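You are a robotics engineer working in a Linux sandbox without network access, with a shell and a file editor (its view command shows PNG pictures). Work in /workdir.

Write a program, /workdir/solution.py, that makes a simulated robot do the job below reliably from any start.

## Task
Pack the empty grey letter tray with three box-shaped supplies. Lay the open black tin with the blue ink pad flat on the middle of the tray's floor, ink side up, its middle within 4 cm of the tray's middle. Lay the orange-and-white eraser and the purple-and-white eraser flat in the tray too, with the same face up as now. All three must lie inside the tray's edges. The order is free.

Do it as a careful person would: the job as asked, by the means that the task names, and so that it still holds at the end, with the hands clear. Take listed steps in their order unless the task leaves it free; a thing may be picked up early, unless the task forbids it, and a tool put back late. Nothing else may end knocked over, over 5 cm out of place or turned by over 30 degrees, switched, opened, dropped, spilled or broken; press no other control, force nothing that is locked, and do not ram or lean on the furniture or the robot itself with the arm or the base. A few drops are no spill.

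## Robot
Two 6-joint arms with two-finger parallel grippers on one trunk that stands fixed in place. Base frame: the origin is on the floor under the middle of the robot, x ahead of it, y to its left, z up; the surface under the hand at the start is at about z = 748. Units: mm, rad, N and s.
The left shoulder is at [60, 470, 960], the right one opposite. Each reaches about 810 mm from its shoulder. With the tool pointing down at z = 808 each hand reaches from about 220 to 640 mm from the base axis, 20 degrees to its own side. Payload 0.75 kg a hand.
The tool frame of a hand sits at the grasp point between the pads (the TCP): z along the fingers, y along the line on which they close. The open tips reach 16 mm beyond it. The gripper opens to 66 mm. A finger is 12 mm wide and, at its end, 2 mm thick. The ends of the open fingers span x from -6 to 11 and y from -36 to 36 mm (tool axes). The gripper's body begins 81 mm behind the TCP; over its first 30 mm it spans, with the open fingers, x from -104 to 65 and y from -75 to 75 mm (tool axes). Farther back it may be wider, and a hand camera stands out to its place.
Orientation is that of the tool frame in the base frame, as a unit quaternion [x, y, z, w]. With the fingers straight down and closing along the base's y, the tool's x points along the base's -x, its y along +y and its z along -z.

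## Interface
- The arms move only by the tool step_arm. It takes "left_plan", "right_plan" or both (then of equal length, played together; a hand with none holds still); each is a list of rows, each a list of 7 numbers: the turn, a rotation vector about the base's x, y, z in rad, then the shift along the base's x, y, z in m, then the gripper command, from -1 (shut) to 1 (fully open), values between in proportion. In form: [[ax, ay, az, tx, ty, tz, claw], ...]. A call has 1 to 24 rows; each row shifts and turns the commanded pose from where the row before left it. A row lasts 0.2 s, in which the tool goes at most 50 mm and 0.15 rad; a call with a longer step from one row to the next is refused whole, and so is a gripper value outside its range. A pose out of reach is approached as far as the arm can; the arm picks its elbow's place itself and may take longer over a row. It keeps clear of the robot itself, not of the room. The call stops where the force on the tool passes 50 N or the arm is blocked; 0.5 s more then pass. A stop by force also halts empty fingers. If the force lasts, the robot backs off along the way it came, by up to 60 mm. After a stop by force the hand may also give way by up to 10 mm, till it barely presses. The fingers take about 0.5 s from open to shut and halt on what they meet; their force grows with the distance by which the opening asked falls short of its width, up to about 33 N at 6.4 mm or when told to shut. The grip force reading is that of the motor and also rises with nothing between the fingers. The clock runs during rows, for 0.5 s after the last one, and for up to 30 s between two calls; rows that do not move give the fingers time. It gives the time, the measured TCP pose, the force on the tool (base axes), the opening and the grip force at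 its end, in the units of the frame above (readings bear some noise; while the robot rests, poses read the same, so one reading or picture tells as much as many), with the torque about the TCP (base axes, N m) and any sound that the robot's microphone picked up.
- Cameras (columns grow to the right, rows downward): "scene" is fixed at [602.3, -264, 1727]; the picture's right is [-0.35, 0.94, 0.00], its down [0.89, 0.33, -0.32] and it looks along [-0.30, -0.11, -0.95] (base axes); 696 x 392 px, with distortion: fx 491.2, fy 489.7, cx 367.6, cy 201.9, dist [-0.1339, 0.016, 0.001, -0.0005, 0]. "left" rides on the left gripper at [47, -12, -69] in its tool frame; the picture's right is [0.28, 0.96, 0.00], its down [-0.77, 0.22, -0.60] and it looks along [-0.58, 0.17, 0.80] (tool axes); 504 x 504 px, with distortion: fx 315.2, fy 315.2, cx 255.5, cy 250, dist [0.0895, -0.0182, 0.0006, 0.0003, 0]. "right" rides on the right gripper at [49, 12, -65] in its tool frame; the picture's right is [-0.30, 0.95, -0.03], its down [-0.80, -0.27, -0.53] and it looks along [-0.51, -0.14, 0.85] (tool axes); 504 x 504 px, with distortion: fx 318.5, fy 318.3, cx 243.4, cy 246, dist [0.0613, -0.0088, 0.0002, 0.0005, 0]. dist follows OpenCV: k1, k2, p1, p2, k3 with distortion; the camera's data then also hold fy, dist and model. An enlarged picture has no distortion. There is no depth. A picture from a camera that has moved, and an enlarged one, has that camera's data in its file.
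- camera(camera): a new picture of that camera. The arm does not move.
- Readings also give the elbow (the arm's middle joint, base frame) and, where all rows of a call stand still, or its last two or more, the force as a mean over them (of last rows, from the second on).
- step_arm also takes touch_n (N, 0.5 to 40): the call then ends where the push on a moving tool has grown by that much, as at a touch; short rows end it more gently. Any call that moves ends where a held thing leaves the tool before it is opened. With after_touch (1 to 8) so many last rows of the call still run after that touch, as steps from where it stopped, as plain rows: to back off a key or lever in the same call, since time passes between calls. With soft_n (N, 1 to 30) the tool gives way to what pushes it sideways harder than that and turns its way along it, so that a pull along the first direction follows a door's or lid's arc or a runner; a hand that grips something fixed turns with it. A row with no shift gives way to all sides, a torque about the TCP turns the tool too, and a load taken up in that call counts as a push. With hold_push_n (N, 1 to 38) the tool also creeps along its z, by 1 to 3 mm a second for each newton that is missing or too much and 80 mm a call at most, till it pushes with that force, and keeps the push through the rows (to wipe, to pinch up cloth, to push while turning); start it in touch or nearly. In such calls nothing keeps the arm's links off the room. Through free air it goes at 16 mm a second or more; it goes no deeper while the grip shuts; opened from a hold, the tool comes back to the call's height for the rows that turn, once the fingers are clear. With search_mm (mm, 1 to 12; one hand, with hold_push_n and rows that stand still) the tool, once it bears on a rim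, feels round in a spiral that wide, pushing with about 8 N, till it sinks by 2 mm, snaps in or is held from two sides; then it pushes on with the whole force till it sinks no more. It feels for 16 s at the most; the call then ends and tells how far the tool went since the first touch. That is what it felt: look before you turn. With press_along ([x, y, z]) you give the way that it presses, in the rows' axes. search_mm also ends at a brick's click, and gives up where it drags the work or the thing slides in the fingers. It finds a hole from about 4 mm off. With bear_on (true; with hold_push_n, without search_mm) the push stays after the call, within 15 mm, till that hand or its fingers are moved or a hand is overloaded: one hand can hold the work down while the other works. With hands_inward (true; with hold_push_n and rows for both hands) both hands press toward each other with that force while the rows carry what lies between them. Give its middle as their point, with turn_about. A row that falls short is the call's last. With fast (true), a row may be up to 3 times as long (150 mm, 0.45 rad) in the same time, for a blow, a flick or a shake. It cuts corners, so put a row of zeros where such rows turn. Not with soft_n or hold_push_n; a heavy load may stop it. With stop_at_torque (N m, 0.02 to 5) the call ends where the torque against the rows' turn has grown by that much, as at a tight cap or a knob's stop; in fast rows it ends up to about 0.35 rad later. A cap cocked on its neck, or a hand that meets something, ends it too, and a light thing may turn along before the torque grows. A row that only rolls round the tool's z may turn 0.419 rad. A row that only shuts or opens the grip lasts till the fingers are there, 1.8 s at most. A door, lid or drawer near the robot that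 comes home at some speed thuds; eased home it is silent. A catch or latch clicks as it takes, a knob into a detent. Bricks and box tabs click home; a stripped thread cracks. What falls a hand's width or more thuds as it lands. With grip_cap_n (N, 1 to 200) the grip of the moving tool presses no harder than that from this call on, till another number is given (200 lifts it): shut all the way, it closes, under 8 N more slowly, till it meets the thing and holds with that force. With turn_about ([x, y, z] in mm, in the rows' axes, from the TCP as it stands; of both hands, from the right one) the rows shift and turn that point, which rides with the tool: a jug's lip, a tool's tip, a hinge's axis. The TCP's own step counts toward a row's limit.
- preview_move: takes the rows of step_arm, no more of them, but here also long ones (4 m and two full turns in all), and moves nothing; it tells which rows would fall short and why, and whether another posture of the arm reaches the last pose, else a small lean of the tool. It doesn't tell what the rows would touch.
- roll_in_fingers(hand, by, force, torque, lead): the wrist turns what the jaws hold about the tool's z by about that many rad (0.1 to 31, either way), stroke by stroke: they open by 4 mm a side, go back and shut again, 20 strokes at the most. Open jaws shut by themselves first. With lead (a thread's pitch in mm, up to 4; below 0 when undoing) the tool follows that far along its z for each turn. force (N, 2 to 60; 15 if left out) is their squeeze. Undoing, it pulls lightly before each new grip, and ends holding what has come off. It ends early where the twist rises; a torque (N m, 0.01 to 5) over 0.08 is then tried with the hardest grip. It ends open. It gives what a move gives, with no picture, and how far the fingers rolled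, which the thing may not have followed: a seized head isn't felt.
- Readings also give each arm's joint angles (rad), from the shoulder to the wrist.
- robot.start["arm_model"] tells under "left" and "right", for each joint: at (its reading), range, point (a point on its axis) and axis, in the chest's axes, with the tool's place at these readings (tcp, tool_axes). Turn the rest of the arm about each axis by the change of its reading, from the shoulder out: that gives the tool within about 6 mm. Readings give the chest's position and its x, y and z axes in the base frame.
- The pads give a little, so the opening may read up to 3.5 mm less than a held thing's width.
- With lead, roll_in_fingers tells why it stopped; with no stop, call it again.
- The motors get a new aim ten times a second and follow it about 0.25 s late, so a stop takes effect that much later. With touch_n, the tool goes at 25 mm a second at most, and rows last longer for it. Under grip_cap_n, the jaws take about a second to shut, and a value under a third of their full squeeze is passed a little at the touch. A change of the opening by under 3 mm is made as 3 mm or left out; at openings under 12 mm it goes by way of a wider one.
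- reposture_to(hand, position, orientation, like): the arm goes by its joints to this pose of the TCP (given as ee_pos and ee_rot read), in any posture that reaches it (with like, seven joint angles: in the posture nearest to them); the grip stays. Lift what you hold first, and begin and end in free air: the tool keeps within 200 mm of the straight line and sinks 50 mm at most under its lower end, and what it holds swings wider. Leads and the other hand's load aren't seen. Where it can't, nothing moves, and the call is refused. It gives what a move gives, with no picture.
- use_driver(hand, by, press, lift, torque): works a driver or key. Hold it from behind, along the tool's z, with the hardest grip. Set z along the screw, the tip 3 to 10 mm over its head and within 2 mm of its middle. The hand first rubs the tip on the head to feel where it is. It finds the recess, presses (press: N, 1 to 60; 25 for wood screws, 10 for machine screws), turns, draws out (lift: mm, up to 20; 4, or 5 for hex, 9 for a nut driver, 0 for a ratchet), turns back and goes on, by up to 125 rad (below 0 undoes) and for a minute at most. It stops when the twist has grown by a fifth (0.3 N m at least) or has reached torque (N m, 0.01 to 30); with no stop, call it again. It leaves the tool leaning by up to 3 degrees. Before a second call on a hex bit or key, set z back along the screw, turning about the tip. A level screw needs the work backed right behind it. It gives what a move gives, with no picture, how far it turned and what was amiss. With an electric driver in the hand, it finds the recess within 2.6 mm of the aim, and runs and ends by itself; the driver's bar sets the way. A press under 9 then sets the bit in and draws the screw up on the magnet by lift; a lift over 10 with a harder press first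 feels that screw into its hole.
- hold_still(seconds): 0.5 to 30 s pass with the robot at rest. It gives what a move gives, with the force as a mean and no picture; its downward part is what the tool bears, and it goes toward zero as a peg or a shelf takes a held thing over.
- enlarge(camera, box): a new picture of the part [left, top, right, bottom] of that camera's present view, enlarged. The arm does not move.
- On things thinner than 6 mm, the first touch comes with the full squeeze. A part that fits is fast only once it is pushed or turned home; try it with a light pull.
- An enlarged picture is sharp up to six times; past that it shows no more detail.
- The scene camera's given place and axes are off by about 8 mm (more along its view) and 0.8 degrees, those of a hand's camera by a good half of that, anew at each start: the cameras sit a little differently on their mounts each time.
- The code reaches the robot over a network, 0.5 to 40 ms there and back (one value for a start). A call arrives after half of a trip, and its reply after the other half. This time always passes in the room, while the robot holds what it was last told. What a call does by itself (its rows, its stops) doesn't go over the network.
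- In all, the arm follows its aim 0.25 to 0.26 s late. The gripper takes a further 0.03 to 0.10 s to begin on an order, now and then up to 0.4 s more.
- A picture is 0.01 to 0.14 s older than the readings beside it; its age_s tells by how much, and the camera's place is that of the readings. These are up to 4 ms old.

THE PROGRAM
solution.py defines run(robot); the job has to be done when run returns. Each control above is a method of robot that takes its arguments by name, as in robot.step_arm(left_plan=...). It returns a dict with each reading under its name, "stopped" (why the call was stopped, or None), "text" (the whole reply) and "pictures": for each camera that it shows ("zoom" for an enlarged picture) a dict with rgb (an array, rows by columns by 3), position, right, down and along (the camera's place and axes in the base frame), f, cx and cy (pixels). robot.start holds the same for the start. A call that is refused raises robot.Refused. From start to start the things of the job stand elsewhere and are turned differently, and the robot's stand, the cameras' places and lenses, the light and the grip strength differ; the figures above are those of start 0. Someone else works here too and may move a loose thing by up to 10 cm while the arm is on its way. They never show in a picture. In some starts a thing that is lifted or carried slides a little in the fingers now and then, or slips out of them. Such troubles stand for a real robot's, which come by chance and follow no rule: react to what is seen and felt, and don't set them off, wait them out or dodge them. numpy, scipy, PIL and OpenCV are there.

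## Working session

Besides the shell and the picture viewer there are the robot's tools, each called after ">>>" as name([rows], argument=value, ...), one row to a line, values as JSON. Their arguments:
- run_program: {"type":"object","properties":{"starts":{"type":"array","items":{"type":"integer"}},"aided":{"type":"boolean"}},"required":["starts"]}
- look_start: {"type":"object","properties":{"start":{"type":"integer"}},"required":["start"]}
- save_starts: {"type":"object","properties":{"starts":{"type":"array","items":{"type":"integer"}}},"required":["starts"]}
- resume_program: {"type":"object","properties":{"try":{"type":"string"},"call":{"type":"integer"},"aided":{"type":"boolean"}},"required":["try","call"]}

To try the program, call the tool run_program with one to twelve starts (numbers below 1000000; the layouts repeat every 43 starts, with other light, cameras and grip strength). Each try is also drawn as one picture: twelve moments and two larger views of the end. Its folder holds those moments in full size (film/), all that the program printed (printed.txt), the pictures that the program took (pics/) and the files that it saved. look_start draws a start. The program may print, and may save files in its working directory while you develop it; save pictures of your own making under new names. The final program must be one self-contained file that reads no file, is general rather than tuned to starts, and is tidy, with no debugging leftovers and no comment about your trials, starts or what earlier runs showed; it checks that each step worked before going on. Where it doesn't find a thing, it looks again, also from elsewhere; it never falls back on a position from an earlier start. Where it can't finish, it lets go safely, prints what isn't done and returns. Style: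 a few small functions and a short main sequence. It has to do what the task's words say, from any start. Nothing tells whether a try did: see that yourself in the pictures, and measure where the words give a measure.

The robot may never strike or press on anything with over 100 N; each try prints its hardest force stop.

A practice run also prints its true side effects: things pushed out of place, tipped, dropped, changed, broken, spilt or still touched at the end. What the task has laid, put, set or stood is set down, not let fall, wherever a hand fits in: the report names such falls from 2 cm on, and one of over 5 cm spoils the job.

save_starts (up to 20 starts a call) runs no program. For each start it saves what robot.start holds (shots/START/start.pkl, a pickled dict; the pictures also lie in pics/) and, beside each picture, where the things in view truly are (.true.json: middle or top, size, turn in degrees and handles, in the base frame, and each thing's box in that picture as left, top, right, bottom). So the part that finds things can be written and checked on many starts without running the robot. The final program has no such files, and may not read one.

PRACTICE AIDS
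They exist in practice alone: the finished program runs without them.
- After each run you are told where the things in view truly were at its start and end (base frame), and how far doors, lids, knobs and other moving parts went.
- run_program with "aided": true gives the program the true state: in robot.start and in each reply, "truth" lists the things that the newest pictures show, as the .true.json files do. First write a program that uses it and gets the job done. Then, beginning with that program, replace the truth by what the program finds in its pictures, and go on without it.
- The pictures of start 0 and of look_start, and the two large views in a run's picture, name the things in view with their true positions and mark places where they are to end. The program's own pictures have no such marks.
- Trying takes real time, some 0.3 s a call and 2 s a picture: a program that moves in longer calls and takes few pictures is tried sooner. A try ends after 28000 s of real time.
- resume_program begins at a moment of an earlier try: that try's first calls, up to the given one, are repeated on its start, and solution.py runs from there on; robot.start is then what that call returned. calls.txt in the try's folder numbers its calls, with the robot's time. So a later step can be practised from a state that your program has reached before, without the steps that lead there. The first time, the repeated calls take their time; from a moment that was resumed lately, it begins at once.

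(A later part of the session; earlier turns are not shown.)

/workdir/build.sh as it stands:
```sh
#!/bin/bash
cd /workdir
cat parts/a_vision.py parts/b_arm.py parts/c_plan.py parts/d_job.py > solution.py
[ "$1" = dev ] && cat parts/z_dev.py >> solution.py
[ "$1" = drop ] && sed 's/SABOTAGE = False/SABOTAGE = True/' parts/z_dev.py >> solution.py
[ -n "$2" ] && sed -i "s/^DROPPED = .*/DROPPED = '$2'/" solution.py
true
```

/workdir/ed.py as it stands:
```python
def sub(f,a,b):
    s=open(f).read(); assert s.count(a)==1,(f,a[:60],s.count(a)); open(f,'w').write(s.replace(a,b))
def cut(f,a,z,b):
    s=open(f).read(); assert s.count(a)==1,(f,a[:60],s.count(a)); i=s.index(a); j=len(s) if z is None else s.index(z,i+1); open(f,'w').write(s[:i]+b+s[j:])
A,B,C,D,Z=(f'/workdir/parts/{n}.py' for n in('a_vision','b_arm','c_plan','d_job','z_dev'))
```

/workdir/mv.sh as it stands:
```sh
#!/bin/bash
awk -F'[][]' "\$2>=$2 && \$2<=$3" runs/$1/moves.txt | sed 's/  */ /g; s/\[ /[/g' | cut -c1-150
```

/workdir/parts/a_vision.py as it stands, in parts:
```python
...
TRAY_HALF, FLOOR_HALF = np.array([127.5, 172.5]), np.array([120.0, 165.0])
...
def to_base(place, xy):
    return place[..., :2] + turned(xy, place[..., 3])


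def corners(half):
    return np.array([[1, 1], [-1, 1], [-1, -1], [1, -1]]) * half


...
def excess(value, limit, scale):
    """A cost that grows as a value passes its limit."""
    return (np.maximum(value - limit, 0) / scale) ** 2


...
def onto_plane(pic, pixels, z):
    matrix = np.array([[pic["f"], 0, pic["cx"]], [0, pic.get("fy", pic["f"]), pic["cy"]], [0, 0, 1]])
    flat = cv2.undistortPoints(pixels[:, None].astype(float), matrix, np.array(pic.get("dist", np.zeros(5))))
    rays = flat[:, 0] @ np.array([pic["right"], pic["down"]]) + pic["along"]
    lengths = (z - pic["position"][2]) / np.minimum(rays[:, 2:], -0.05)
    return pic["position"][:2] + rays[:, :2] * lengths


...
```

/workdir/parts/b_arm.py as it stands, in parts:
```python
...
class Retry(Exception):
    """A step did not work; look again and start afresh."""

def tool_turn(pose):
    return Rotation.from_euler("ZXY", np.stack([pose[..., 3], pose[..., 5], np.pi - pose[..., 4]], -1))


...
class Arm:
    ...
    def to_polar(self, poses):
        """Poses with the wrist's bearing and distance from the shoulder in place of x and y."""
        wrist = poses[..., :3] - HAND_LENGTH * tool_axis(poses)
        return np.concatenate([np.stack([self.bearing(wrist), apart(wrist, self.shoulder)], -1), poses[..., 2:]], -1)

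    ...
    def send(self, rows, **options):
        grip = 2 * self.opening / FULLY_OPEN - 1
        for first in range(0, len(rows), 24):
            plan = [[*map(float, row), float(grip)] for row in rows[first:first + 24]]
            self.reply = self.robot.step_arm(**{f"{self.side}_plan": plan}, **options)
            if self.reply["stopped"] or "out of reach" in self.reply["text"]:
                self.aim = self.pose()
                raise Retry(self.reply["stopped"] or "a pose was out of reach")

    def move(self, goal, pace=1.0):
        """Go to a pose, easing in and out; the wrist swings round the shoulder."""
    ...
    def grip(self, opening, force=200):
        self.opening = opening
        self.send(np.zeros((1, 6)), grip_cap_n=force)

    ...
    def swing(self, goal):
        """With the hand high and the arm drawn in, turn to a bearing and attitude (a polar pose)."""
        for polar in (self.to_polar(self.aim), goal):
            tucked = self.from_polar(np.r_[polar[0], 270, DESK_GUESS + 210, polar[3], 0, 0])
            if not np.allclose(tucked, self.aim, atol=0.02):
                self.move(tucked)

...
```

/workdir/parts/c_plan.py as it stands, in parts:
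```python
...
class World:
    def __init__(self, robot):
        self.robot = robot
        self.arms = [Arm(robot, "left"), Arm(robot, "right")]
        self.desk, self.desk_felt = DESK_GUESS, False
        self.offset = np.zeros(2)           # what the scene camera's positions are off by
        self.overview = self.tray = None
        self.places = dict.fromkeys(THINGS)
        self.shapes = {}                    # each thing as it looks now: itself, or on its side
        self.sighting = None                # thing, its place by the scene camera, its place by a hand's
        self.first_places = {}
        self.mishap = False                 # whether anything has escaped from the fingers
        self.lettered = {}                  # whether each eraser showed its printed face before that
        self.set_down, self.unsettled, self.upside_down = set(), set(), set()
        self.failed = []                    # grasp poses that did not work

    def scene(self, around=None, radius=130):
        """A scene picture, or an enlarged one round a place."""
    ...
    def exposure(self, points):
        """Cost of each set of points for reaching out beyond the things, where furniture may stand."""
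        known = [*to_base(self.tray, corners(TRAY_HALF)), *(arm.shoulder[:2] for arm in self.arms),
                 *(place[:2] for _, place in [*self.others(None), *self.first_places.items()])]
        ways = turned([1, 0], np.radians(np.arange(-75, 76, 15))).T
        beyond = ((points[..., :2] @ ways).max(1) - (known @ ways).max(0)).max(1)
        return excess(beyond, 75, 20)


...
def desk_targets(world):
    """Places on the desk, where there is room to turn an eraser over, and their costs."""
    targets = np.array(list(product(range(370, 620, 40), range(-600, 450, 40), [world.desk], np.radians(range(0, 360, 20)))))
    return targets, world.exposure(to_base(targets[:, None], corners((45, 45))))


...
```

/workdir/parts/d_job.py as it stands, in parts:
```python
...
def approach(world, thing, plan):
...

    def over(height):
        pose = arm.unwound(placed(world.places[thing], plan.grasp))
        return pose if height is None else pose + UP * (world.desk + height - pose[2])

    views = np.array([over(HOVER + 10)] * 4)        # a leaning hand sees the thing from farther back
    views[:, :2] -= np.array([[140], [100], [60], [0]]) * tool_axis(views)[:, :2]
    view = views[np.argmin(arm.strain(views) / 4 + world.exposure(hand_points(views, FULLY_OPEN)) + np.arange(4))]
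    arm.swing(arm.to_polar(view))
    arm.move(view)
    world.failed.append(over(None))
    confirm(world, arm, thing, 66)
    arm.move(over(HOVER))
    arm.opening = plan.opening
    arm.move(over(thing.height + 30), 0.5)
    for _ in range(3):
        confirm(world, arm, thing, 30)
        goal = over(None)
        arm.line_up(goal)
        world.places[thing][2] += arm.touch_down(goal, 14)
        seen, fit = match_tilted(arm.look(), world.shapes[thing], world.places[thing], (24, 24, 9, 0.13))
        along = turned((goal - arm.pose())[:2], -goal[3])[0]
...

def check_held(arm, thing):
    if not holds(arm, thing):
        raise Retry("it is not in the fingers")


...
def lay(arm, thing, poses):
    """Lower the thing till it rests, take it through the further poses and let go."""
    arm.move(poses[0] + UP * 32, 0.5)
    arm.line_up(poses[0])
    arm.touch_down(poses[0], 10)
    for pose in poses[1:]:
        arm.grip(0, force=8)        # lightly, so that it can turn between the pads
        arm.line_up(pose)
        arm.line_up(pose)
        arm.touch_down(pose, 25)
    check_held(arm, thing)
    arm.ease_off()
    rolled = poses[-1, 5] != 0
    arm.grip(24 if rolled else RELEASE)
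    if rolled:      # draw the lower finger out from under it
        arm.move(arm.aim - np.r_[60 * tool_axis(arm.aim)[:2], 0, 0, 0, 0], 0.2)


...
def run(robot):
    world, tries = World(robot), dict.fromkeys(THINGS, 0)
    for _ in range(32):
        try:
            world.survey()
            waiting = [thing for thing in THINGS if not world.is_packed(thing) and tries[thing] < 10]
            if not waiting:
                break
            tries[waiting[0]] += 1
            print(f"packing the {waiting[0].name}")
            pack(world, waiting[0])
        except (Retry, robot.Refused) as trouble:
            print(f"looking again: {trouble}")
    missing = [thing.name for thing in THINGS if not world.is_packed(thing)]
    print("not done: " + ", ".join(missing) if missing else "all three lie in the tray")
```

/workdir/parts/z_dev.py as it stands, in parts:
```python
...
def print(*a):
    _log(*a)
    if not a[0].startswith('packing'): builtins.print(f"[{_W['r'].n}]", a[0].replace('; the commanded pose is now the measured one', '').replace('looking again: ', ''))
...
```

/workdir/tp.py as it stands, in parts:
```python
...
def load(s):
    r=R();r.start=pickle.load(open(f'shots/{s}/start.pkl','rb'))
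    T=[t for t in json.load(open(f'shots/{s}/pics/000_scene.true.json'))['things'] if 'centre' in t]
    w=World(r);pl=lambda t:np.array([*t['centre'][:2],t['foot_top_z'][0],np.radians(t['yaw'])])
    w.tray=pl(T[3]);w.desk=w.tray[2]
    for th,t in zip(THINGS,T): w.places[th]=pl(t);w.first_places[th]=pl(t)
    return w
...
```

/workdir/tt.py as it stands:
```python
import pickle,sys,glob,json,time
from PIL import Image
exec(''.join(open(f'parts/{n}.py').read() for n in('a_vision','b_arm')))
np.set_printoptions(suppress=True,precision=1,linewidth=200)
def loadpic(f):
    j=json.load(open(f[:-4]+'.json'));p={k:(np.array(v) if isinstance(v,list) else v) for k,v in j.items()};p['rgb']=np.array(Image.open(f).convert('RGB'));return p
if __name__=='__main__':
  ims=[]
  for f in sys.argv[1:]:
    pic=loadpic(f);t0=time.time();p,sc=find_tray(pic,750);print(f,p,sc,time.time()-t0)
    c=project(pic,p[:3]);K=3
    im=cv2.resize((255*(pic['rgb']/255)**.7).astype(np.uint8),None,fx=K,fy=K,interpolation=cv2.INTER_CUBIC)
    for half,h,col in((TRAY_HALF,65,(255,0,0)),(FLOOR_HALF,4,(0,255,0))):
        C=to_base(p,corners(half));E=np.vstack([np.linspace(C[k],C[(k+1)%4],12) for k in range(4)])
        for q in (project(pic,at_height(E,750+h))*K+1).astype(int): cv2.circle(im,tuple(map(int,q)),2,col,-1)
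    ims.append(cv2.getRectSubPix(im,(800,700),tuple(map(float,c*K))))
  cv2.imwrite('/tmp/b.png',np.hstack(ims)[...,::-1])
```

View /tmp/b.png

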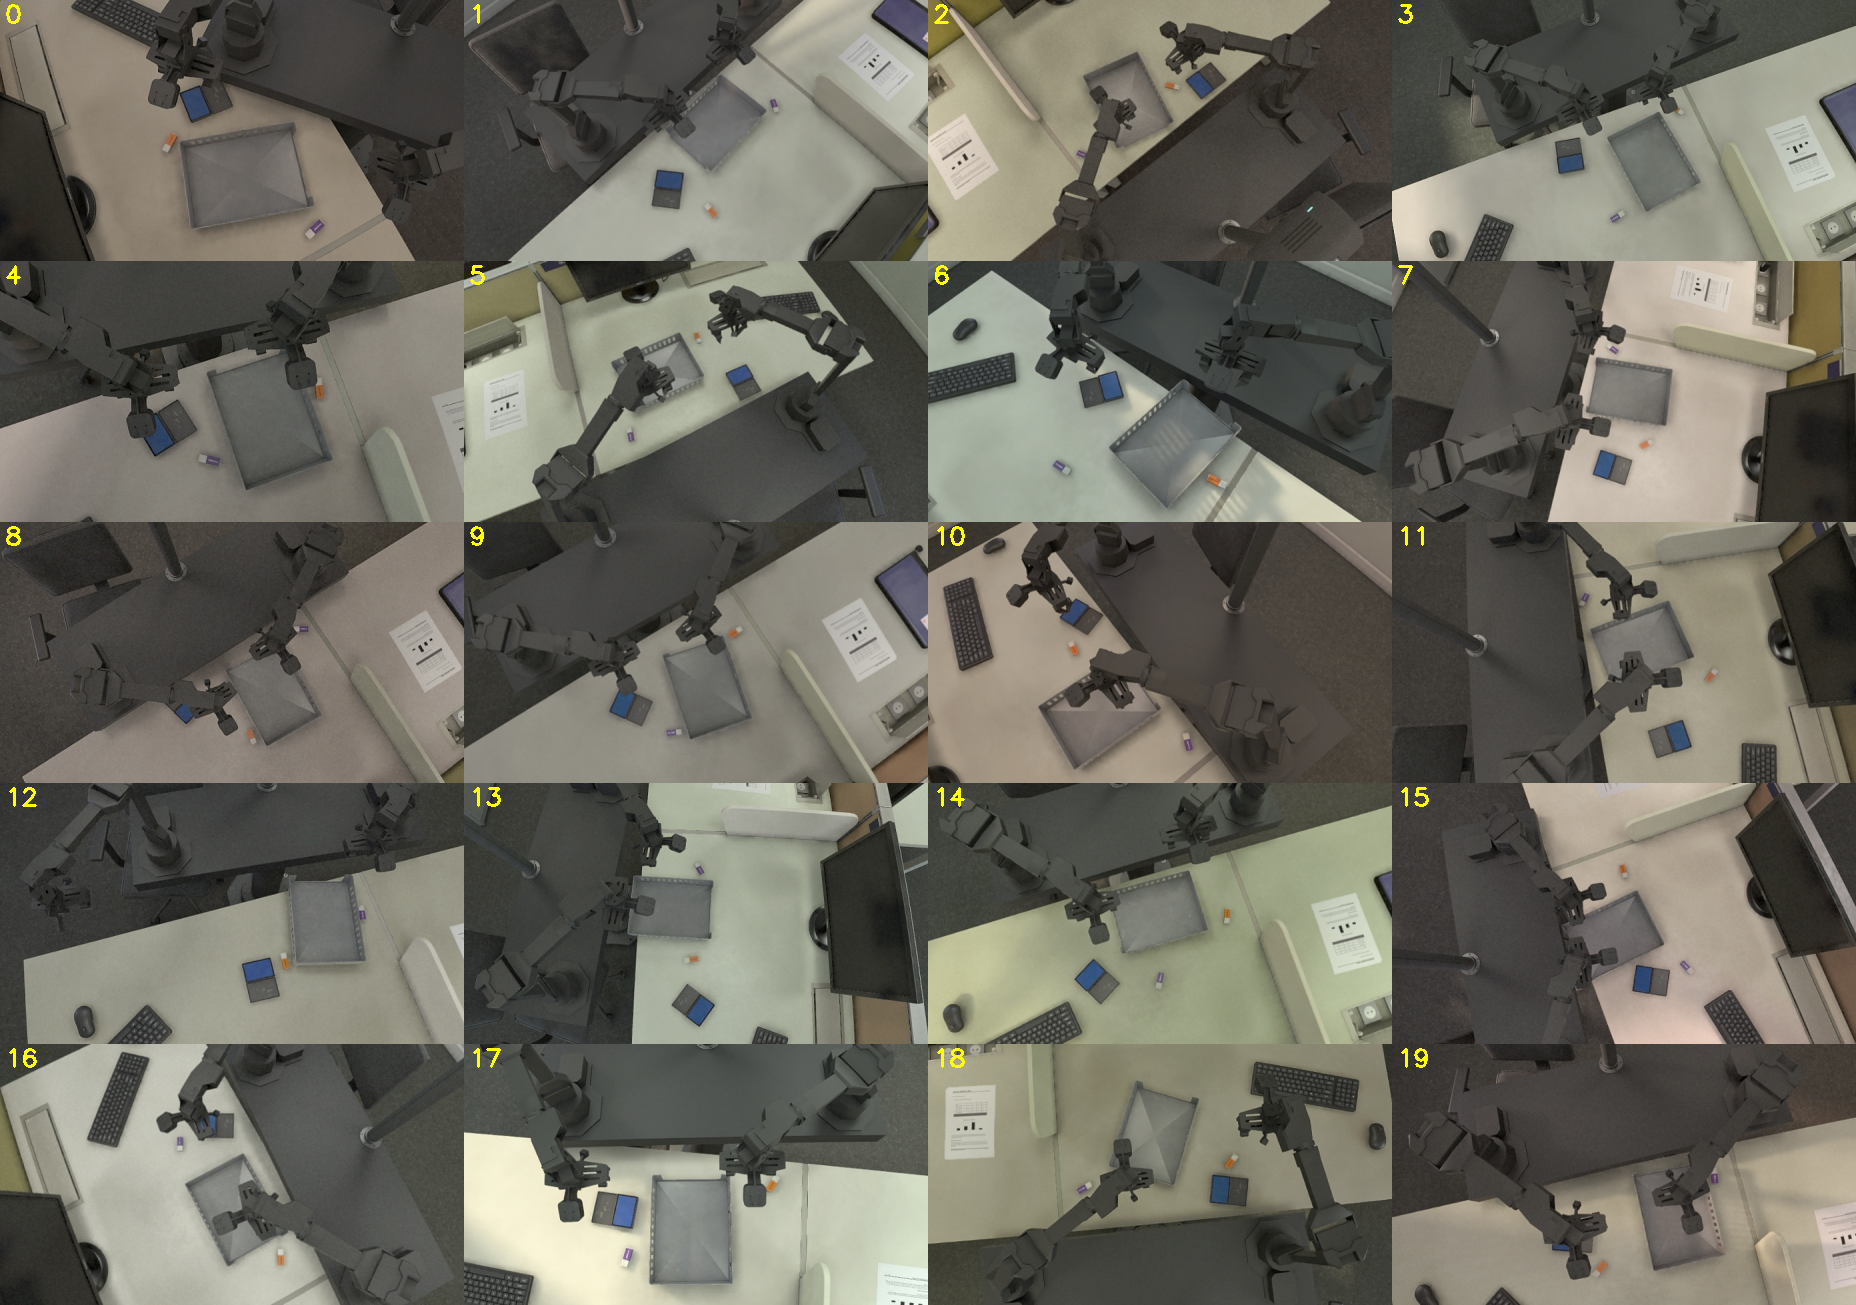

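```bash
cd /workdir && cat tp.py; cat > t6.py <<'E'
from tt import *
foot={1:(815-464,101),2:(1016-928,120),3:(1722-1392,162),4:(367,445-261),5:(575-464,391-261),7:(1680-1392,345-261),8:(355,682-522),9:(783-464,668-522),11:(1662-1392,563-522),12:(402,955-783),13:(727-464,834-783),14:(1263-928,938-783),15:(1632-1392,840-783),18:(1054-928,1135-1044),19:(1763-1392,1228-1044)}
for s in range(20):
    pic=loadpic(f'shots/{s}/pics/000_scene.png');T=json.load(open(f'shots/{s}/pics/000_scene.true.json'))['things']
    p=onto_plane(pic,np.array([foot[s]])*1.5,750)[0].round() if s in foot else None
    print(s,p,[(t['name'][:9],[int(v) for v in t['centre'][:2]]) for t in T if 'centre' in t][:4])
E
python3 t6.py
```

```text
import pickle,json,time,sys,os
from multiprocessing import Pool
exec(''.join(open(f'parts/{n}.py').read() for n in('a_vision','b_arm','c_plan','d_job')))
np.set_printoptions(suppress=True,precision=0)
class R: pass
def load(s):
    r=R();r.start=pickle.load(open(f'shots/{s}/start.pkl','rb'))
    T=[t for t in json.load(open(f'shots/{s}/pics/000_scene.true.json'))['things'] if 'centre' in t]
    w=World(r);pl=lambda t:np.array([*t['centre'][:2],t['foot_top_z'][0],np.radians(t['yaw'])])
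    w.tray=pl(T[3]);w.desk=w.tray[2]
    for th,t in zip(THINGS,T): w.places[th]=pl(t);w.first_places[th]=pl(t)
    return w
def step(w,th,manner=as_it_lay):
    p=make_plan(w,th,manner)
    if p is None: return None
    a=p.arm.unwound(placed(w.places[th],p.grasp));L=manner(p.grasp);c,B=best_target(w,th,p.arm,L,a,*target_choices(w,th,manner));b=B[-1]
    yaw=b[3]-L[-1,3];t=np.r_[b[:2]-turned(L[-1,:2],yaw),b[2]-L[-1,2],yaw]
    ca=pose_cost(w,p.arm,th,a[None],p.opening,w.in_tray(w.places[th]))[0];w.places[th]=t;w.set_down.add(th)
    return max(ca,c),f" | {th.name[0].upper()}{p.arm.side[0]} {p.grasp[0]:.0f},{p.grasp[1]:.0f} p{np.degrees(p.grasp[4]):.0f} r{np.degrees(p.grasp[5]):.0f} t{apart(t,w.tray):.0f} c{ca:.0f},{c:.0f}"
def sim(w):
    o='';worst=0
    for th in THINGS:
      for k in range(4):
        if w.is_packed(th): break
        r=step(w,th)
        if r is None: o+=' | NONE';worst=99;break
        o+=r[1];worst=max(worst,r[0])
      else: o+=' LOOP';worst=98
    return worst,o
def one(s): return f'{s:2d}'+sim(load(s))[1]
if __name__=='__main__':
    for o in Pool(4).map(one,list(map(int,sys.argv[1:])) or sorted(map(int,os.listdir('shots')))): print(o)
0 None [('ink pad', [248, -527]), ('eraser', [421, -577]), ('eraser', [513, -81]), ('out tray', [438, -322])]
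1 [610. 361.] [('ink pad', [412, -400]), ('eraser', [591, -344]), ('eraser', [490, 166]), ('out tray', [366, -71])]
2 [712. 413.] [('ink pad', [324, -343]), ('eraser', [394, -210]), ('eraser', [384, 263]), ('out tray', [451, -18])]
3 [657. 210.] [('ink pad', [342, -355]), ('eraser', [366, 160]), ('eraser', [661, -286]), ('out tray', [526, -56])]
4 [586. 411.] [('ink pad', [413, -150]), ('eraser', [395, 314]), ('eraser', [531, -48]), ('out tray', [445, 141])]
5 [624. 362.] [('ink pad', [288, -352]), ('eraser', [593, -279]), ('eraser', [304, 193]), ('out tray', [502, -29])]
6 None [('ink pad', [356, -290]), ('eraser', [430, 212]), ('eraser', [651, -229]), ('out tray', [389, 38])]
7 [657. 232.] [('ink pad', [476, -407]), ('eraser', [595, -276]), ('eraser', [342, 116]), ('out tray', [468, -74])]
8 [560. 375.] [('ink pad', [256, -263]), ('eraser', [523, -102]), ('eraser', [262, 320]), ('out tray', [420, 65])]
9 [618. 343.] [('ink pad', [438, -248]), ('eraser', [389, 270]), ('eraser', [612, -151]), ('out tray', [521, 50])]
10 None [('ink pad', [302, -330]), ('eraser', [395, -222]), ('eraser', [233, 311]), ('out tray', [425, 54])]
11 [587. 313.] [('ink pad', [486, -450]), ('eraser', [698, -229]), ('eraser', [225, 164]), ('out tray', [429, -70])]
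12 [603. 379.] [('ink pad', [602, -191]), ('eraser', [550, -88]), ('eraser', [420, 258]), ('out tray', [424, 92])]
13 [635. 308.] [('ink pad', [580, -470]), ('eraser', [548, -284]), ('eraser', [531, 127]), ('out tray', [435, -81])]
14 [606. 371.] [('ink pad', [573, -324]), ('eraser', [482, 253]), ('eraser', [643, -88]), ('out tray', [385, -20])]
15 [537. 352.] [('ink pad', [487, -245]), ('eraser', [495, 241]), ('eraser', [646, -231]), ('out tray', [382, -27])]
16 None [('ink pad', [317, -318]), ('eraser', [303, 269]), ('eraser', [487, -304]), ('out tray', [384, 33])]
17 None [('ink pad', [399, -326]), ('eraser', [320, 213]), ('eraser', [557, -280]), ('out tray', [469, -68])]
18 [593. 303.] [('ink pad', [286, -352]), ('eraser', [398, -376]), ('eraser', [360, 206]), ('out tray', [534, -90])]
19 [550. 403.] [('ink pad', [383, -285]), ('eraser', [519, -218]), ('eraser', [295, 274]), ('out tray', [396, 97])]
```

```bash
cd /workdir && ./mv.sh 023_start51 240 298 | cut -c1-125 | awk 'NR<8||NR%2==0'; grep "^\[2[2-9][0-9]" runs/023_start51/log.txt | cut -c1-150 | grep -v "tray\|scene "
```

```text
[240] t232.6 r n6 d[0. 0. 103.] -> [461.6 -174.4 824.6] [200.2 -20.6 1.6] F[-1.7 -2.5 -9.3] w20.9/0 g32.3 
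[241] t233.3 r n1 d[0. 0. 21.1] -> [462.3 -173. 844.8] [200.1 -20.6 1.3] F[-1.4 -1.9 -9.4] w20.9/0 g32.9 
[243] t239.4 r n25 d[-58.6 25.7 25.9] -> [384.7 -139.7 891.8] [140.7 66.4 1.2] F[-17.1 -6.9 2.6] w20.9/0 g32.4 
[246] t242.6 r n5 d[0. 0. -68.] -> [384. -140.1 825.7] [140.3 67.1 1.1] F[-12.7 -5.5 5.5] w20.9/0 g32.3 
[247] t243.3 r n1 d[2.3 0. -3. ] -> [386.5 -139.8 821.8] [140.3 67.2 1. ] F[-18. -7.4 6.3] w20.9/0 g32.8 
[248] t244.2 r n2 d[0. 0. -19.] -> [385.7 -140.1 804.3] [140.3 67.2 1.3] F[-16.6 -6.6 5.8] w20.9/0 g32.5 
[249] t244.9 r n1 d[0.2 0. -2.5] -> [387.2 -139.5 801.1] [140.2 67.2 1.2] F[-16.9 -7.7 7.2] w20.9/0 g32.7 
[250] t245.7 r n1 d[-0.4 -0.2 -2.5] -> [387.4 -139.5 800.1] [140.4 67.2 1.1] F[-10.8 -3.8 5.5] w20.9/0 g32.3 
[252] t247.3 r n1 d[-0.4 -0.1 -2.5] -> [386.2 -140.6 793.9] [140.4 67.1 1.2] F[-17.3 -6.1 6.1] w20.9/0 g32.5 
[254] t248.7 r n1 d[0. 0. -2.5] -> [387.2 -139.7 793.8] [140.4 67.2 1.1] F[-19. -9.1 13.1] w20.9/0 g32.6 
[256] t251.5 r n5 d[22.2 -19.8 -0.9] -> [403.1 -162.4 772.7] [140.6 58.7 2.5] F[-2.4 -0.6 -3.9] w21.7/0 g9.1 
[258] t252.9 r n1 d[0. 0. 0.] -> [416.7 -159.5 781.3] [140.6 57.2 1.2] F[-20.7 -6.8 5. ] w21.7/0 g8.8 
[260] t254.4 r n1 d[-1.5 -0.6 -2.5] -> [416.8 -159.9 778.9] [140.6 57.2 0.9] F[4.1 2.6 3.7] w21.7/0 g8.1 
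[262] t255.8 r n1 d[0. 0. -2.5] -> [415.9 -160.5 773.2] [140.6 57.3 1.1] F[-8.1 -3.1 5.3] w21.7/0 g9.0 
[264] t257.3 r n1 d[0. 0. -2.5] -> [417. -160.7 771.3] [140.5 57.2 0.6] F[4.8 1.4 5.9] w21.7/0 g8.1 
[266] t258.7 r n1 d[-1.5 0.3 -2.5] -> [415. -161.6 764. ] [140.4 57.1 0.8] F[7.5 1.9 4. ] w21.7/0 g8.4 
[268] t260.1 r n1 d[-1.5 0.3 -2.5] -> [413.8 -161.1 760.9] [140.2 56.9 0.5] F[7.9 0. 4.2] w21.7/0 g8.3 
[270] t261.6 r n1 d[0. 0. -2.5] -> [412.2 -161.1 756.4] [140.3 57. 0.7] F[2.2 0.3 5.3] w21.7/0 g8.9 
[272] t263.0 r n1 d[-0.3 0.3 -2.5] -> [411.4 -161.4 751.4] [140.3 57. 0.9] F[-1.1 -2.3 6.2] w21.7/0 g8.1 
[274] t265.5 r n6 d[0. 0. 103.3] -> [408.2 -160.7 831.6] [140.4 57.6 2.4] F[16.3 5.8 -8.2] w21.3/0 g8.6 
[277] t273.4 r n31 d[35.9 -9.2 -18.9] -> [461.9 -175.3 833.5] [199.7 -20.6 1. ] F[14. 10.5 -5.6] w21.3/0 g8.6 
[279] t275.7 r n1 d[-4.6 -2.7 -3. ] -> [465.8 -171.2 779.5] [200.1 -23.7 0.1] F[7.4 4.9 9. ] w21.7/0 g9.6 
[281] t277.8 r n1 d[-0.1 -0.2 -2.5] -> [463.5 -172.2 758.2] [200.1 -23.8 0.1] F[5.1 3.9 9. ] w21.7/0 g6.2 
[283] t279.3 r n1 d[0.4 0. -2.5] -> [462. -173. 751.4] [200.1 -23.4 0.4] F[-1.7 -0.2 7.9] w21.7/0 g7.0 
[285] t280.7 r n1 d[0.6 0.4 -2.5] -> [460.9 -174.2 744.6] [200.1 -23. 0.5] F[-6.5 -5.1 9.2] w21.7/0 g6.7 
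[287] t282.2 r n1 d[0.7 0.6 -2.5] -> [463.7 -172.7 743. ] [200.1 -23.2 0.6] F[-13.1 -8.9 16.8] w21.7/0 g6.1 
[289] t283.6 r n1 d[0. 0. 3.] -> [464.4 -172. 742.7] [200.3 -23.5 0.4] F[-11.9 -8.8 16.6] w21.7/0 g6.2 
[291] t285.0 r n1 d[0. 0. 3.] -> [464.1 -172. 742.8] [200.5 -23.2 0.6] F[-2.7 -2.5 5.4] w21.7/0 g6.2 
[293] t286.5 r n1 d[0. 0. 3.] -> [462.6 -173.2 742.9] [200.3 -22.6 0.7] F[2.1 1.4 -0.1] w21.7/0 g5.9 
[295] t287.9 r n1 d[0. 0. 3.] -> [460.3 -175.1 742.5] [200.1 -21.9 0.8] F[5.4 4.1 -5.3] w21.7/0 g5.9 
[297] t289.4 r n1 d[0. 0. 3.] -> [458.2 -176.9 742.4] [200.1 -21. 1.1] F[6.2 6. -8.8] w21.7/0 g6.4 
[223] hand orange eraser [ 483.9 -166.   740.3    0.4] fit 0.94 err [ 1.9 -4. ] 2deg dz -1 tilt 0
[226] hand orange eraser [ 483.2 -165.2  737.     0.4] fit 0.94 err [ 1.2 -3.2] 1deg dz -4 tilt 0
[236] touch -2.8 at [ 463.2 -171.4  743. ] off [-1.2  0.7] lag 3.2 F [-13.7  -9.5  14.9]
[237] hand orange eraser [ 482.5 -163.   735.4    0.4] fit 0.94 err [ 0.5 -1. ] 1deg dz -6 tilt 0
[239] held? w 20.9 g 32.4 tip [ 466.1 -173.6  742.8]
[241] held? w 20.9 g 32.9 tip [ 462.3 -173.   844.8]
[241] end_over_end
[243] held? w 20.9 g 32.4 tip [ 384.7 -139.7  891.8]
[245] TARGET [ 386.3 -140.1  795.6] [140.  66.   0.]
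[254] touch -1.8 at [ 387.2 -139.7  793.8] off [0.9 0.4] lag 3.2 F [-19.   -9.1  13.1]
[288] touch -0.2 at [ 464.4 -172.   742.8] off [0.8 0.4] lag 9.8 F [-11.9  -9.6  20. ]
[288] held? w 21.7 g 6.0 tip [ 464.4 -172.   742.8]
```

```bash
cd /workdir && ./mv.sh 023_start51 150 162 | cut -c1-125;  grep "^\[1[3-6][0-9]" runs/023_start51/log.txt | cut -c1-150 | grep -v "tray\|scene "; echo; grep "^\[[0-9]\]\|^\[[12][0-9]\]" runs/023_start45/log.txt | cut -c1-150 | grep -v "eraser"
```

```text
[150] t142.9 r n1 d[0.3 0.7 -2.5] -> [520.9 -107. 752.8] [4. 15.7 11.9] F[-15.8 -10. 5.5] w38.0/38.0 g0.0 
[151] t143.6 r n1 d[0.4 0.9 -2.5] -> [521.7 -106.4 750.5] [4. 15.7 11.9] F[-14.6 -10.7 5. ] w38.0/38.0 g0.1 
[152] t144.3 r n1 d[0.1 0.7 -2.5] -> [522.1 -106. 746.8] [4. 15.7 11.9] F[-14.7 -11. 5.3] w38.0/38.0 g0.1 
[153] t145.1 r n1 d[-0.1 0.5 -2.5] -> [522.8 -105.6 745.5] [4. 15.8 12. ] F[-14.3 -12.3 6.1] w38.0/38.0 g0.0 
[154] t145.8 r n1 d[-0.3 0.3 -2.5] -> [523.3 -105.1 745.5] [3.8 15.9 12. ] F[-14. -12.3 7.6] w38.0/38.0 g0.1 
[155] t146.5 r n1 d[0. 0. -2.5] -> [524. -104.3 745.3] [4. 16.2 12.2] F[-16.5 -12.3 10.3] w38.0/38.0 g0.3 
[157] t147.4 r n1 d[0. 0. -0.5] -> [524.5 -103.9 745.3] [3.8 16.1 12.2] F[-16.2 -13.4 12.5] w38.0/38.0 g0.3 
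[158] t148.3 r n1 d[0. 0. 0.] -> [524.9 -102.9 743.9] [3.9 16.2 12.6] F[-7.7 -6.2 6.3] w20.9/0 g33.1 
[159] t150.1 r n6 d[0. 0. 101.9] -> [518.8 -105.7 816.4] [3.4 13.8 11. ] F[-1.7 -2.1 -9.2] w20.9/0 g32.5 
[160] t151.0 r n2 d[0. 0. 29.4] -> [520.8 -104.3 845.6] [3.4 14. 11. ] F[-2.2 -2.2 -8.9] w3.8/0 g0.0 
[161] t151.9 r n1 d[0. 0. 0.] -> [520.9 -104.1 846.2] [3.4 14. 11. ] F[1. 0. -7.2] w23.9/23.8 g0.0 
[162] t152.6 r n1 d[0. 0. 5.6] -> [520.6 -104.1 851.6] [3.4 14. 11. ] F[-2. -1.7 -8.7] w23.9/23.8 g0.0 
[140] packing the orange eraser
[140] NO PLAN
[140] PLAN orange eraser as_it_lay right at [-4.   0.   5.5] ypr [12.6 16.  12.6] open 38.0 (0.1s)
[143] hand orange eraser [ 522.9 -107.6  734.8   -0.2] fit 0.90 err [-0.1 -5.6] 2deg dz -6 tilt 0
[146] hand orange eraser [ 525.9 -105.4  733.7   -0.2] fit 0.89 err [ 2.9 -3.4] 2deg dz -7 tilt 0
[155] touch -4.0 at [ 524.  -104.3  745.3] off [2.  0.5] lag -0.5 F [-16.5 -12.3  10.3]
[156] hand orange eraser [ 526.6 -103.1  732.    -0.2] fit 0.78 err [ 3.6 -1.1] 1deg dz -9 tilt 0
[158] held? w 20.9 g 33.1 tip [ 524.9 -102.9  743.9]
[160] held? w 3.8 g 0.0 tip [ 520.8 -104.3  845.6]
[162] looking again: it is not in the fingers
[169] packing the orange eraser
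[169] NO PLAN
[169] PLAN orange eraser as_it_lay right at [-4.   0.   4.8] ypr [ 0.   8.  12.6] open 38.0 (0.1s)

[6] tray [440.5 -11.  749.    4.5] 0.69 moved 9 err [-10.5   6. ] 1deg dz -8 tilt 0
[7] scene ink pad [ 318.6 -345.9  749.    -3.1] fit 0.86 err [-5.4 -2.9] 1deg dz -8 tilt 0
[9] packing the ink pad
[9] PLAN ink pad as_it_lay right at [54. 28.  3.] ypr [270.   0.   0.] open 40.0 (0.1s)
[12] hand ink pad [ 334.4 -351.1  754.5   -3.2] fit 0.87 err [10.4 -8.1] -1deg dz -2 tilt 0
[15] hand ink pad [ 320.9 -324.8  759.    -3.2] fit 0.50 err [ 6.9 78.2] -1deg dz 2 tilt 0
[17] looking again: it is not under the hand
[21] tray [453.  -30.  749.    4.5] 0.68 moved 4 err [  2. -13.] 0deg dz -8 tilt 0
[22] scene ink pad [ 322.2 -441.4  749.    -3.1] fit 0.78 err [14.2 -7.4] 1deg dz -8 tilt 0
[24] packing the ink pad
[24] PLAN ink pad as_it_lay right at [54. 28.  3.] ypr [270.   0.   0.] open 40.0 (0.1s)
[27] hand ink pad [ 310.2 -444.4  749.    -3.2] fit 0.94 err [  2.2 -10.4] -1deg dz -8 tilt 0
```

```bash
cd /workdir && python3 tp.py > /tmp/p0.txt; python3 - <<'E'
from ed import *
cut(D,"    for pose in poses[1:]:","    check_held",'''    for step in np.diff(poses, axis=0):
        arm.grip(0, force=8)        # lightly, so that it can turn between the pads
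        arm.move(arm.aim + step, 0.3)
''')
sub(B,'''def tool_turn(pose):''','''class Bumped(Retry):
    """A move was stopped by something in its way."""


def tool_turn(pose):''')
sub(B,'''                raise Retry(self.reply["stopped"] or "a pose was out of reach")''','''                reason = self.reply["stopped"] or "a pose was out of reach"
                raise Bumped(reason) if "force" in reason or "blocked" in reason else Retry(reason)''')
sub(C,'''        self.failed = []                    # grasp poses that did not work
''','''        self.failed = []                    # grasp poses that did not work
        self.leeway = 75.0                  # how far a hand may freely reach out beyond the things
''')
sub(C,"known = [*to_base(self.tray, corners(TRAY_HALF)),","known = [*to_base(self.tray, corners(TRAY_HALF - 45)),")
sub(C,"return excess(beyond, 75, 20)","return excess(beyond, self.leeway, 20)")
sub(C,"corners((45, 45))","corners((90, 90))")
sub(D,'''    arm.swing(arm.to_polar(view))
    arm.move(view)
    world.failed.append(over(None))
''','''    world.failed.append(over(None))
    arm.swing(arm.to_polar(view))
    arm.move(view)
''')
sub(D,'''            print(f"looking again: {trouble}")
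''','''            print(f"looking again: {trouble}")
            if isinstance(trouble, Bumped):
                world.leeway /= 2
''')
E
python3 tp.py > /tmp/p1.txt; diff /tmp/p0.txt /tmp/p1.txt; grep -h "stopped" runs/*/printed.txt | sed 's/^\[[0-9]*\] //; s/[0-9]\+/N/g; s/left hand\|right hand/hand/' | sort | uniq -c | sort -rn | cut -c1-200 | head
```

```text
1c1
<  0 | Ir 54,28 p-8 r0 t0 c0,2 | Or -4,0 p0 r0 t114 c2,3 | Pr -16,0 p-16 r-6 t121 c4,4
---
>  0 | Ir 54,28 p-8 r0 t0 c0,2 | Or -4,0 p8 r6 t114 c4,3 | Pr -16,0 p-16 r-6 t121 c4,4
5c5
<  4 | Il -54,28 p34 r0 t0 c1,5 | Ol 16,0 p0 r-6 t121 c2,5 | Pr 16,0 p16 r-6 t134 c1,16
---
>  4 | Il -54,28 p34 r0 t0 c1,5 | Ol 16,0 p0 r-6 t121 c4,5 | Pr 16,0 p16 r-6 t134 c2,16
7,9c7,9
<  6 | Ir 54,28 p8 r0 t0 c1,3 | Ol 16,0 p0 r0 t114 c0,3 | Pr 16,0 p28 r-6 t109 c4,6
<  7 | Ir -54,28 p8 r0 t0 c0,3 | Or -4,0 p8 r0 t109 c0,4 | Pl 16,0 p0 r0 t121 c0,7
<  8 | Ir 54,28 p22 r0 t0 c2,8 | Or 16,0 p0 r-19 t121 c7,7 | Pl -16,0 p0 r-6 t114 c0,6
---
>  6 | Ir 54,28 p8 r0 t0 c1,3 | Ol 16,0 p0 r0 t114 c1,3 | Pr 16,0 p28 r-6 t109 c4,6
>  7 | Ir -54,28 p8 r0 t0 c0,3 | Or -4,0 p8 r0 t109 c1,4 | Pl 16,0 p0 r0 t121 c0,7
>  8 | Ir 54,28 p22 r0 t0 c2,8 | Or -4,0 p0 r-13 t121 c14,8 | Pl -16,0 p0 r-6 t114 c0,6
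11c11
< 10 | Ir 54,28 p8 r0 t0 c1,6 | Or -4,0 p0 r0 t121 c0,4 | Pl -16,0 p0 r-6 t114 c2,4
---
> 10 | Ir 54,28 p16 r0 t0 c1,5 | Or -4,0 p8 r0 t109 c0,9 | Pl -16,0 p0 r-6 t121 c2,4
13,14c13,14
< 12 | Ir -54,28 p34 r0 t0 c8,5 | Or -4,0 p22 r13 t106 c9,6 | Pl -4,0 p-8 r-13 t121 c6,7
< 13 | Ir 54,28 p16 r0 t0 c0,3 | Or -4,0 p0 r0 t121 c0,8 | Pl 16,0 p8 r0 t128 c1,11
---
> 12 | Ir -54,28 p34 r0 t0 c8,5 | Or -4,0 p22 r13 t106 c9,6 | Pl -4,0 p0 r-13 t121 c8,7
> 13 | Ir 54,28 p16 r0 t0 c0,3 | Or 16,0 p0 r0 t121 c0,7 | Pl 16,0 p8 r0 t128 c1,11
     13 stopped in row N (hand): the held thing left the tool
     11 stopped in row N (hand): the force on the tool passed its limit at N N (the readings are from after the stop)
     11     FAIL stopped in row N (hand): the held thing left the tool; the commanded pose is now the measured one
      3 looking again: stopped in row N (hand): the held thing left the tool; the commanded pose is now the measured one
      1 stopped in row N (hand): the force on the tool changed by as much as was asked; the commanded pose now lies on the row's line, as far along as the tool got
      1 ink pad N grip N.N FAIL adings are from after the stop)stopped in row N (hand): the force on the tool passed its limit at N N (the readings are from after the stop); the commanded pose is now 
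      1 dict_keys(['stopped', 'text', 'taken', 'truth', 'pictures'])
      1 ['clock: N.N', 'right_mean force: [-N.N, -N.N, -N.N]', 'right_joint angles: [N.N, N.N, N.N, N.N, -N.N, N.N, N.N]', "right joints allow a turn about the tool's z of: [N.N, -N.N]"] ['stopped', '
      1 ['clock: N.N', 'right_joint angles: [N.N, N.N, N.N, N.N, -N.N, N.N, N.N]', 'hand out of reach, approached as far as the arm can: row N (row N: the arm is stretched; short by N.N mm and N.N rad
      1 ['clock: N.N', 'right_joint angles: [N.N, N.N, N.N, N.N, -N.N, N.N, N.N]', 'hand out of reach, approached as far as the arm can: row N (row N: joint N at its end (N is at the shoulder); short 
```

```bash
cd /workdir && python3 - <<'E'
from ed import *
sub(D,"    arm.move(view)\n","    arm.move(view, 0.7)\n")
E
./build.sh dev && python3 smoke.py
```

```text
3/0: 1 [149] all three lie in the tray; 1/1: 3 [247] all three lie in the tray; 8/2: 12 [514] all three lie in the tray; 12/3: 19 [478] not done: orange eraser, purple eraser; 5/4: 1 [140] all three lie in the tray; 9/5: 28 [609] not done: orange eraser, purple eraser; 14/6: 13 [416] not done: orange eraser; 0/7: 17 [573] not done: orange eraser
```

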